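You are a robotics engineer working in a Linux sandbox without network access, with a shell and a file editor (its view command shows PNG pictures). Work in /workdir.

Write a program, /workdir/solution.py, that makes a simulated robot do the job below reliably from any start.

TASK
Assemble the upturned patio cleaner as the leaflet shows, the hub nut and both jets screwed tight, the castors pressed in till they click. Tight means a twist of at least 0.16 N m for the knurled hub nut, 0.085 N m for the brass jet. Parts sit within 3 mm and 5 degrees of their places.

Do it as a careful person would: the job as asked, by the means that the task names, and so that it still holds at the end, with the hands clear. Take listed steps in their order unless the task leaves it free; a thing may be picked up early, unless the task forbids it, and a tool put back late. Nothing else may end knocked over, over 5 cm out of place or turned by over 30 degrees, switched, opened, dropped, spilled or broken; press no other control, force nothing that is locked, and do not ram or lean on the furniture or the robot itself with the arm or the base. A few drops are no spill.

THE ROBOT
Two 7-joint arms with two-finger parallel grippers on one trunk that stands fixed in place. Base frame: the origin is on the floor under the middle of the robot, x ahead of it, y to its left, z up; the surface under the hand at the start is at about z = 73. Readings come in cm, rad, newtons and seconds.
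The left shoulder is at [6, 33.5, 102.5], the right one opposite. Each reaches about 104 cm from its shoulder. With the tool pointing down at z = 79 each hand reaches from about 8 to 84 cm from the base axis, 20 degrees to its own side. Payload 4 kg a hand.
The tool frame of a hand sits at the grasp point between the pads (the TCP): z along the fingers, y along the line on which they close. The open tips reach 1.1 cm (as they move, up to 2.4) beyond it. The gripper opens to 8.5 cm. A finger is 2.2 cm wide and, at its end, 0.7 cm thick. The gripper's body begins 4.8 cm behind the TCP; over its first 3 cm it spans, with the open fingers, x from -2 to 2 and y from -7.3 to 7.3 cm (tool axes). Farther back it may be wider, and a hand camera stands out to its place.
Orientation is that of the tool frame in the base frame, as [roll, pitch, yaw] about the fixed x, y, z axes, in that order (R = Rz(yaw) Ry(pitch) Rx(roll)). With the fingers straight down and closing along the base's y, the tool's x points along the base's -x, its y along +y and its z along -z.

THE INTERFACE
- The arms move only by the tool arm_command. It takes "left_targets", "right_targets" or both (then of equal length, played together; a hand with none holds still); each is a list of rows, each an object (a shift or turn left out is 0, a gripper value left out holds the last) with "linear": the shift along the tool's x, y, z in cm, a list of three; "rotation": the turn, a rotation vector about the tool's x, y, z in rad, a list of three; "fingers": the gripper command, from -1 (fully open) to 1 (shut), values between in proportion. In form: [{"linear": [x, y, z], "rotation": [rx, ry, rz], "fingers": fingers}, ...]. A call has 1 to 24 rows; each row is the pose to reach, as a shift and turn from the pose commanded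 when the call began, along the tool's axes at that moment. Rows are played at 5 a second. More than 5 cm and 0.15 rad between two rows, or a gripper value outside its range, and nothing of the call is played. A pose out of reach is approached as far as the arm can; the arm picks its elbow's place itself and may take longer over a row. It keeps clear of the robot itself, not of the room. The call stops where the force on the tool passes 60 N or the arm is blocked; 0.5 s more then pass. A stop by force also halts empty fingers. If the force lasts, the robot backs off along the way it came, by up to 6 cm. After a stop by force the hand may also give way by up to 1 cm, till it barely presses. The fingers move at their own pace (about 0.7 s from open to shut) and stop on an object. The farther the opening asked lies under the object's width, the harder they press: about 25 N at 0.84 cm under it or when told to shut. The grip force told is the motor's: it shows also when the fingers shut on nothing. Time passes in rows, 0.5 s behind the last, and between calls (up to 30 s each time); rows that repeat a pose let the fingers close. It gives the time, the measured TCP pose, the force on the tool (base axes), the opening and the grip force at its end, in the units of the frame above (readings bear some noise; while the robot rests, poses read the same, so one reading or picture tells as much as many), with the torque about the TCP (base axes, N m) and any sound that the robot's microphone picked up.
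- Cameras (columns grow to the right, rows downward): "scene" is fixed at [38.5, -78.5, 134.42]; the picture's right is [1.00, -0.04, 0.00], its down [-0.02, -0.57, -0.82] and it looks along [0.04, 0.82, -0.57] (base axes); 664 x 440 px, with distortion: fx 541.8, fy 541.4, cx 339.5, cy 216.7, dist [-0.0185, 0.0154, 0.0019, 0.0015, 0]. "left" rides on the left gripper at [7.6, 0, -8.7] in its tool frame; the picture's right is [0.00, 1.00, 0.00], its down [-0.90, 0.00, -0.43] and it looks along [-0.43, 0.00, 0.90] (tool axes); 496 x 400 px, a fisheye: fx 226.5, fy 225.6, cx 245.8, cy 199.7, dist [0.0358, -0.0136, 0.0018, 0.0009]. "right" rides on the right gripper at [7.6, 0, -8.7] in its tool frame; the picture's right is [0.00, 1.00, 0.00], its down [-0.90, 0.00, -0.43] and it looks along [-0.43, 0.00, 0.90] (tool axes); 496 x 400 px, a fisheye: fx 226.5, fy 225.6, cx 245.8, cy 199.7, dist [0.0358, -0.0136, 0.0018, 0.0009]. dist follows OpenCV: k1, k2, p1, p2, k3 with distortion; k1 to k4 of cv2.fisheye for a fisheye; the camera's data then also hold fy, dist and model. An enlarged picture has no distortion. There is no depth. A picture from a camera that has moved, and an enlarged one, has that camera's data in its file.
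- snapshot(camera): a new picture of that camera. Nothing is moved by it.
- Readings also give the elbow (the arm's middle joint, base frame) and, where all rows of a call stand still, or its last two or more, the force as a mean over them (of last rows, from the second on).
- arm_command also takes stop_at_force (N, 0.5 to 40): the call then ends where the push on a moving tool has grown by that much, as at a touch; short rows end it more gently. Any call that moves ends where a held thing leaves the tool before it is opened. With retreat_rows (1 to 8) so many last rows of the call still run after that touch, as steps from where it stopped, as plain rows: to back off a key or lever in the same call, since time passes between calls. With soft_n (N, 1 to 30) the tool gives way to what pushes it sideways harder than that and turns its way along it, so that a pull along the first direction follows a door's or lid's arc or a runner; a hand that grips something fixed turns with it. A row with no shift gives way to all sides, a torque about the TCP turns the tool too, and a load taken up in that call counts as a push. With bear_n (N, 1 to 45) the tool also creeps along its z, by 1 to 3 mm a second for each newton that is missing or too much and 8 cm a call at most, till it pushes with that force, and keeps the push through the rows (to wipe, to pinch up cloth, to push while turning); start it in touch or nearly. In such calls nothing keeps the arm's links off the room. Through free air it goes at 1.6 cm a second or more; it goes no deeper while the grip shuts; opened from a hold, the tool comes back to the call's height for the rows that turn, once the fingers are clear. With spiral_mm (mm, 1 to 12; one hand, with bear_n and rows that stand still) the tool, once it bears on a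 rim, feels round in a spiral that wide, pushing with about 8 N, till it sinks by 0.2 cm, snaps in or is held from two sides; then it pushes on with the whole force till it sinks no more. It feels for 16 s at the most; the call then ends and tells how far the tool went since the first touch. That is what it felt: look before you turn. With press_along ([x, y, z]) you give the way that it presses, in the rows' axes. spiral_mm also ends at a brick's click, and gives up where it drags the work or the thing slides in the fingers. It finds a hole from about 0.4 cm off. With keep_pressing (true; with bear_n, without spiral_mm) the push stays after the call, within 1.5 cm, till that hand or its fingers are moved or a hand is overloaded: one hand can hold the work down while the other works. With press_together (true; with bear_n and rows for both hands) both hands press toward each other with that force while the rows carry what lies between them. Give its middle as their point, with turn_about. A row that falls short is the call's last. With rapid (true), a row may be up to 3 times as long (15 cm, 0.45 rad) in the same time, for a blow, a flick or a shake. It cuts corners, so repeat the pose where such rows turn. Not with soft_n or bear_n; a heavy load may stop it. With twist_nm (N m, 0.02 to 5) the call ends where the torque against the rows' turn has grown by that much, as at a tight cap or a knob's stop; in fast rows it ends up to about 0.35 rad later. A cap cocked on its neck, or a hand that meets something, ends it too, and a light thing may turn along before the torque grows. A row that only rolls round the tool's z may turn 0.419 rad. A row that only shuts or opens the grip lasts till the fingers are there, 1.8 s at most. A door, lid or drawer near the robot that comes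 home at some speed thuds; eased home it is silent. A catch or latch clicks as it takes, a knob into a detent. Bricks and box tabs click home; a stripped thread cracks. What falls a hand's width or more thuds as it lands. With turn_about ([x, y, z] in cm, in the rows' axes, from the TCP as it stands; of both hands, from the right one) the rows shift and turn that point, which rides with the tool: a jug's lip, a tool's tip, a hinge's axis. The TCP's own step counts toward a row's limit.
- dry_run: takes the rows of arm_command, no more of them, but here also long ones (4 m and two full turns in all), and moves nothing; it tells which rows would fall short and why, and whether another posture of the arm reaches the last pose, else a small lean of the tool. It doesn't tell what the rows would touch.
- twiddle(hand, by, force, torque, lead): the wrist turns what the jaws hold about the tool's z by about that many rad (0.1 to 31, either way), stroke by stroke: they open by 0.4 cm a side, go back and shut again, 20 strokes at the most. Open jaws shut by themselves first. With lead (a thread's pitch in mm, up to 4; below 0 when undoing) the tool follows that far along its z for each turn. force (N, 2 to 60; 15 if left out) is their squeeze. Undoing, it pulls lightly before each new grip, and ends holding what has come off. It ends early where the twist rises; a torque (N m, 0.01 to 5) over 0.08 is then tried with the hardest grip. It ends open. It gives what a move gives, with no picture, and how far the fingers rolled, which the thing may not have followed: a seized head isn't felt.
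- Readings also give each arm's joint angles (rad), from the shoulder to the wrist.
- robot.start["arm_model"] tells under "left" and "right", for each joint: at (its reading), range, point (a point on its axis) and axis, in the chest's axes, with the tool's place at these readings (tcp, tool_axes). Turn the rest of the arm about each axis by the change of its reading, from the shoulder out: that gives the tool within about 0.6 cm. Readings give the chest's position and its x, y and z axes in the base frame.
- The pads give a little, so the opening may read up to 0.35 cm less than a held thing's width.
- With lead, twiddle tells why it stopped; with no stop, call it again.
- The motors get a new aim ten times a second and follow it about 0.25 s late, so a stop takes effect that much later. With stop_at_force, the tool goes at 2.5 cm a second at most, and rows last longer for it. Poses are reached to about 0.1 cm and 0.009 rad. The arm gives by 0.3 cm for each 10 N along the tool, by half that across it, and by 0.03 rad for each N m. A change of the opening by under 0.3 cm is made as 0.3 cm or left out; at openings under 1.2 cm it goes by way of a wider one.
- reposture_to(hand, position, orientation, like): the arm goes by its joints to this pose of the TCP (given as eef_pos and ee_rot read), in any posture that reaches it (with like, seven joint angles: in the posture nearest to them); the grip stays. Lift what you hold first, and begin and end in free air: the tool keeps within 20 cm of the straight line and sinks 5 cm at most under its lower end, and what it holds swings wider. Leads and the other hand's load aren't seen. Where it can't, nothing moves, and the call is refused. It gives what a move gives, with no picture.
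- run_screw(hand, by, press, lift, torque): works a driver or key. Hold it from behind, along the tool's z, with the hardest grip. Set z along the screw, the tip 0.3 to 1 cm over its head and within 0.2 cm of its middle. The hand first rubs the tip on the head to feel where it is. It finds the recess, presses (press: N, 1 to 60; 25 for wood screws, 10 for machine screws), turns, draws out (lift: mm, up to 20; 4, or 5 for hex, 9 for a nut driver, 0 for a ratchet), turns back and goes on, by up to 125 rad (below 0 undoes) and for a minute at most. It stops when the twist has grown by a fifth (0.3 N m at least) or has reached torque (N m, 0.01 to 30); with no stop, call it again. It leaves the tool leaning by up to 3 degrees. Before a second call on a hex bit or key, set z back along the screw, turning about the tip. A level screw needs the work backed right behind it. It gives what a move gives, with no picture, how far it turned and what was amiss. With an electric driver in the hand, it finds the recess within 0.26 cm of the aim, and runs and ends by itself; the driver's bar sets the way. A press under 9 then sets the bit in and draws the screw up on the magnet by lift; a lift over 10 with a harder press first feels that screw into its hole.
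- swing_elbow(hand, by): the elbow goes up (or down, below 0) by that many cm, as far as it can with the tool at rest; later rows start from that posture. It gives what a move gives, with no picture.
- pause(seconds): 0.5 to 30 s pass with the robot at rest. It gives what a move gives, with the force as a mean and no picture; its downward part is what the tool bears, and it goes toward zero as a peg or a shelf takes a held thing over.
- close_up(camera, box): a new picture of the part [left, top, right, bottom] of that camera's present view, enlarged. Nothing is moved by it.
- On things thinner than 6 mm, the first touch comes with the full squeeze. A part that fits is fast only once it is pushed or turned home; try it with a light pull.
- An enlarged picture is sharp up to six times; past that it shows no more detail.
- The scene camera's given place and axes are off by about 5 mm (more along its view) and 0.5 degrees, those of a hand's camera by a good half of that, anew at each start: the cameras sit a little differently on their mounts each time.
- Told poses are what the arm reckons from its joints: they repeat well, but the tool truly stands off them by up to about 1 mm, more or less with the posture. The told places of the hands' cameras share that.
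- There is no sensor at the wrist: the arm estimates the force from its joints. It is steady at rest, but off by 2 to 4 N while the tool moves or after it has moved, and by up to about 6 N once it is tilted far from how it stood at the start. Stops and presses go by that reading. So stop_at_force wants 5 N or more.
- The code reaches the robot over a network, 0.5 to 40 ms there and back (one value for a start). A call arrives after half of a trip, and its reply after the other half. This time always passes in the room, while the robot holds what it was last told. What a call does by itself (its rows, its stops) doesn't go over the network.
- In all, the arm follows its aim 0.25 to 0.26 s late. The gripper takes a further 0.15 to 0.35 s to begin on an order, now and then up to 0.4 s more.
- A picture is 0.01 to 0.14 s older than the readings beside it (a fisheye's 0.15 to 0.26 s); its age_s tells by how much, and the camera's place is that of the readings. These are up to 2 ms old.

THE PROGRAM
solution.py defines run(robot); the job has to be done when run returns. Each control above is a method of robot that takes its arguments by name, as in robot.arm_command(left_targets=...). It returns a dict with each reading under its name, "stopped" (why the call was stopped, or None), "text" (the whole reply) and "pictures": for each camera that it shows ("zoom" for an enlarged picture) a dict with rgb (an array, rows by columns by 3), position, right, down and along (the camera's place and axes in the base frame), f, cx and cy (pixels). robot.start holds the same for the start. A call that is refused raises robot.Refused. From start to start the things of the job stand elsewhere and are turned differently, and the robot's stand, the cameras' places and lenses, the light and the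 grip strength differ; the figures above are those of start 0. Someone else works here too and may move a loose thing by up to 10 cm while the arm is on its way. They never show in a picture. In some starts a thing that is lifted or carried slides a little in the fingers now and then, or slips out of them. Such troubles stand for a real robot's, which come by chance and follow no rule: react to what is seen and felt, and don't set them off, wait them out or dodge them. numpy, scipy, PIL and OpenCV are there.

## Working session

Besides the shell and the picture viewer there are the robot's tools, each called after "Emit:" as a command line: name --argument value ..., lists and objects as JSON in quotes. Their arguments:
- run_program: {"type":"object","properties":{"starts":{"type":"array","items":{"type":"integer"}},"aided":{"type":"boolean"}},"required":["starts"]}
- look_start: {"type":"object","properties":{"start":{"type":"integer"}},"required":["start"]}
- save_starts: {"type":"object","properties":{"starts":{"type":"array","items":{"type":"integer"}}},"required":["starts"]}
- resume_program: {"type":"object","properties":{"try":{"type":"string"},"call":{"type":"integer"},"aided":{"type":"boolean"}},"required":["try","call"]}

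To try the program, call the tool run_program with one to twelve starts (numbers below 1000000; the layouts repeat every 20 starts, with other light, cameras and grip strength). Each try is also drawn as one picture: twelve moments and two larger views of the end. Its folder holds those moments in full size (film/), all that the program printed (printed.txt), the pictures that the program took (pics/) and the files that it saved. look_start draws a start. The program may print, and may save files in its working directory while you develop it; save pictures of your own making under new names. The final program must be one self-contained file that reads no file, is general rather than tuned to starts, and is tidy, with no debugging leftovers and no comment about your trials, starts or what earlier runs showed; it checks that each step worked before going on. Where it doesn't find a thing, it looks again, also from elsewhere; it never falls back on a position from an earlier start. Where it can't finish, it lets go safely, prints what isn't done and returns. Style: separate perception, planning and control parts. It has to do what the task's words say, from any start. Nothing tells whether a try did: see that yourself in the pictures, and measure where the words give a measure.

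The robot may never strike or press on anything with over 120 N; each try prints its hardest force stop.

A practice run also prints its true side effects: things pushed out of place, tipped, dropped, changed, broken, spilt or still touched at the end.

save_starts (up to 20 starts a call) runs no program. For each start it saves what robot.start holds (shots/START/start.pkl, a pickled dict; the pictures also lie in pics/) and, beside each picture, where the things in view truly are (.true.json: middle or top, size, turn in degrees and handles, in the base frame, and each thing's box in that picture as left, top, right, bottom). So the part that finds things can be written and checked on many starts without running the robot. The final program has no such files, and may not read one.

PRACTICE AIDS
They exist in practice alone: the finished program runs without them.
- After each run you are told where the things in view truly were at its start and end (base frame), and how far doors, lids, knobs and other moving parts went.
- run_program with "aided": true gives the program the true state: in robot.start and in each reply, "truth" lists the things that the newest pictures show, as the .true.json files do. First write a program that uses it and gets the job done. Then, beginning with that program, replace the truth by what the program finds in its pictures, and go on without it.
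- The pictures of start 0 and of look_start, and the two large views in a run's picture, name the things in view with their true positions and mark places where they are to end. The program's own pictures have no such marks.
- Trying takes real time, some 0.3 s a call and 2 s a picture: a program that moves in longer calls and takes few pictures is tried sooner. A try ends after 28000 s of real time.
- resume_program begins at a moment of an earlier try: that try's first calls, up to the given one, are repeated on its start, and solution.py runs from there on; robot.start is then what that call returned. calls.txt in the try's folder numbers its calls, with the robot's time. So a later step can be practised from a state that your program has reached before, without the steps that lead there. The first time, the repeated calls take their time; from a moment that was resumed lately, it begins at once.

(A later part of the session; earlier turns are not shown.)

View /workdir/runs/058_start215/film.png

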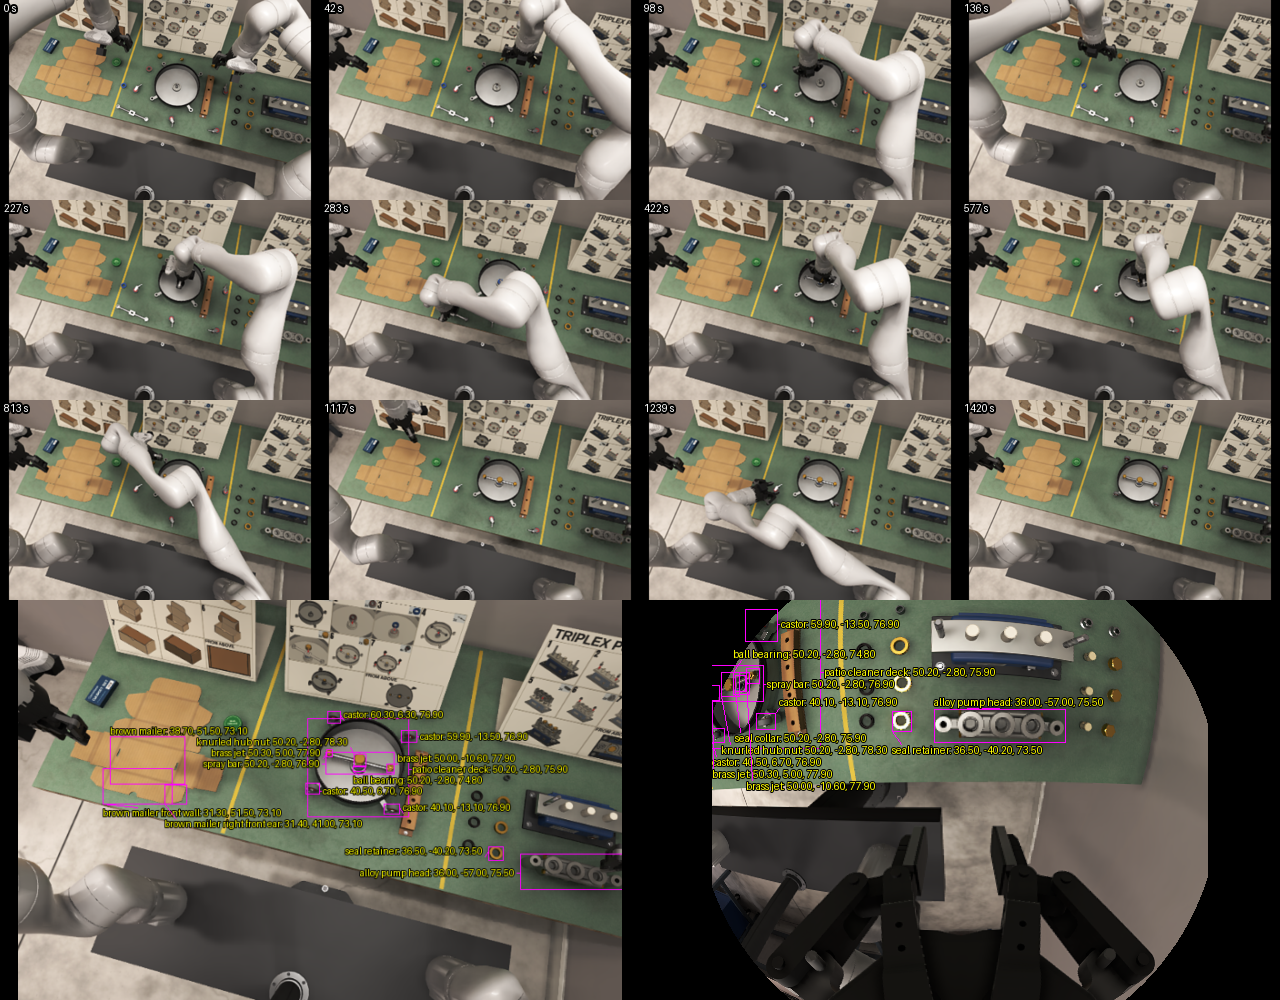

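View /workdir/runs/058_start224/film.png

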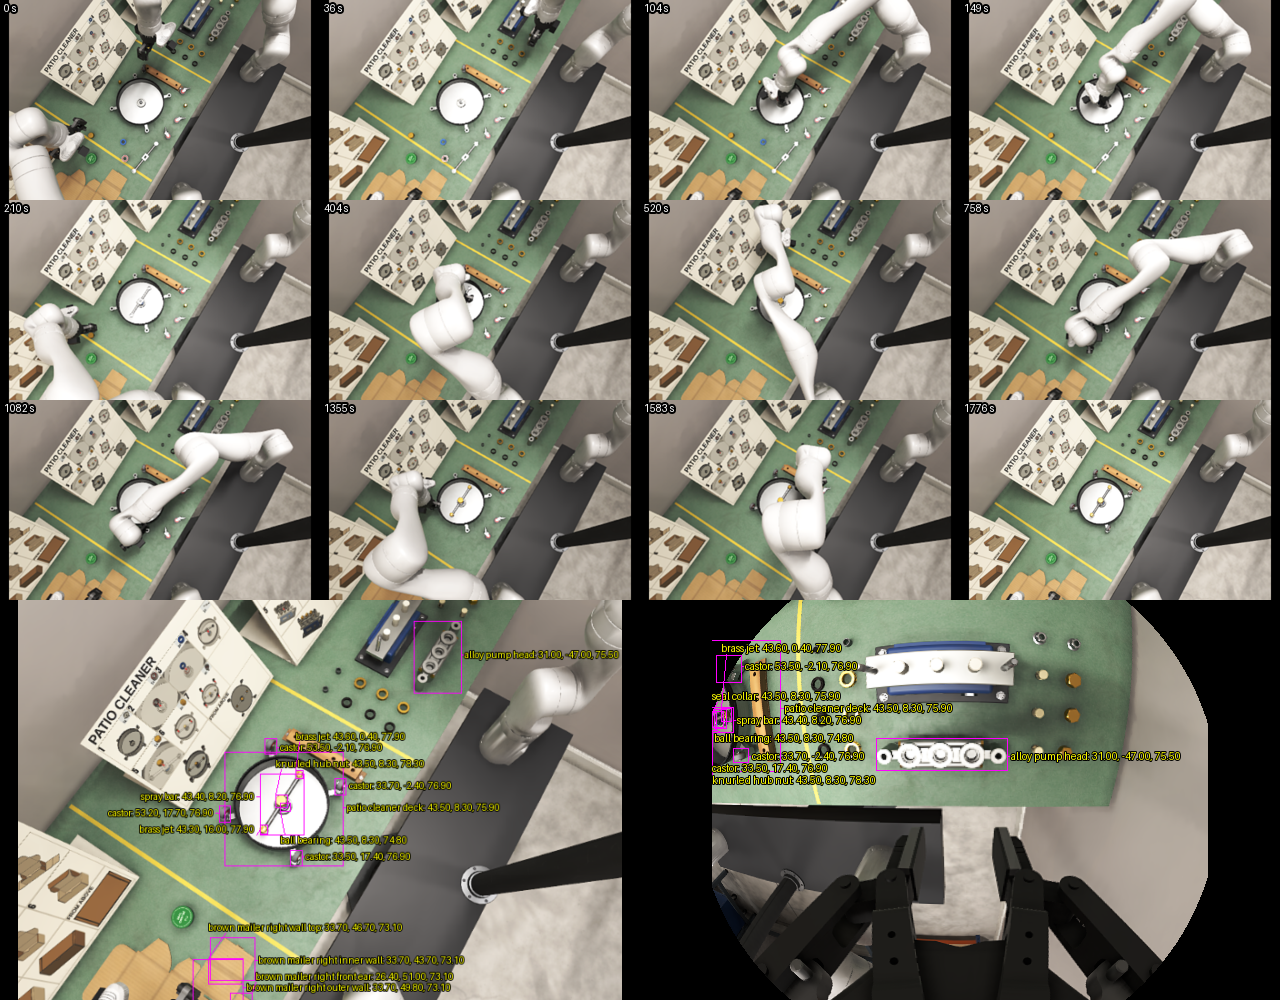

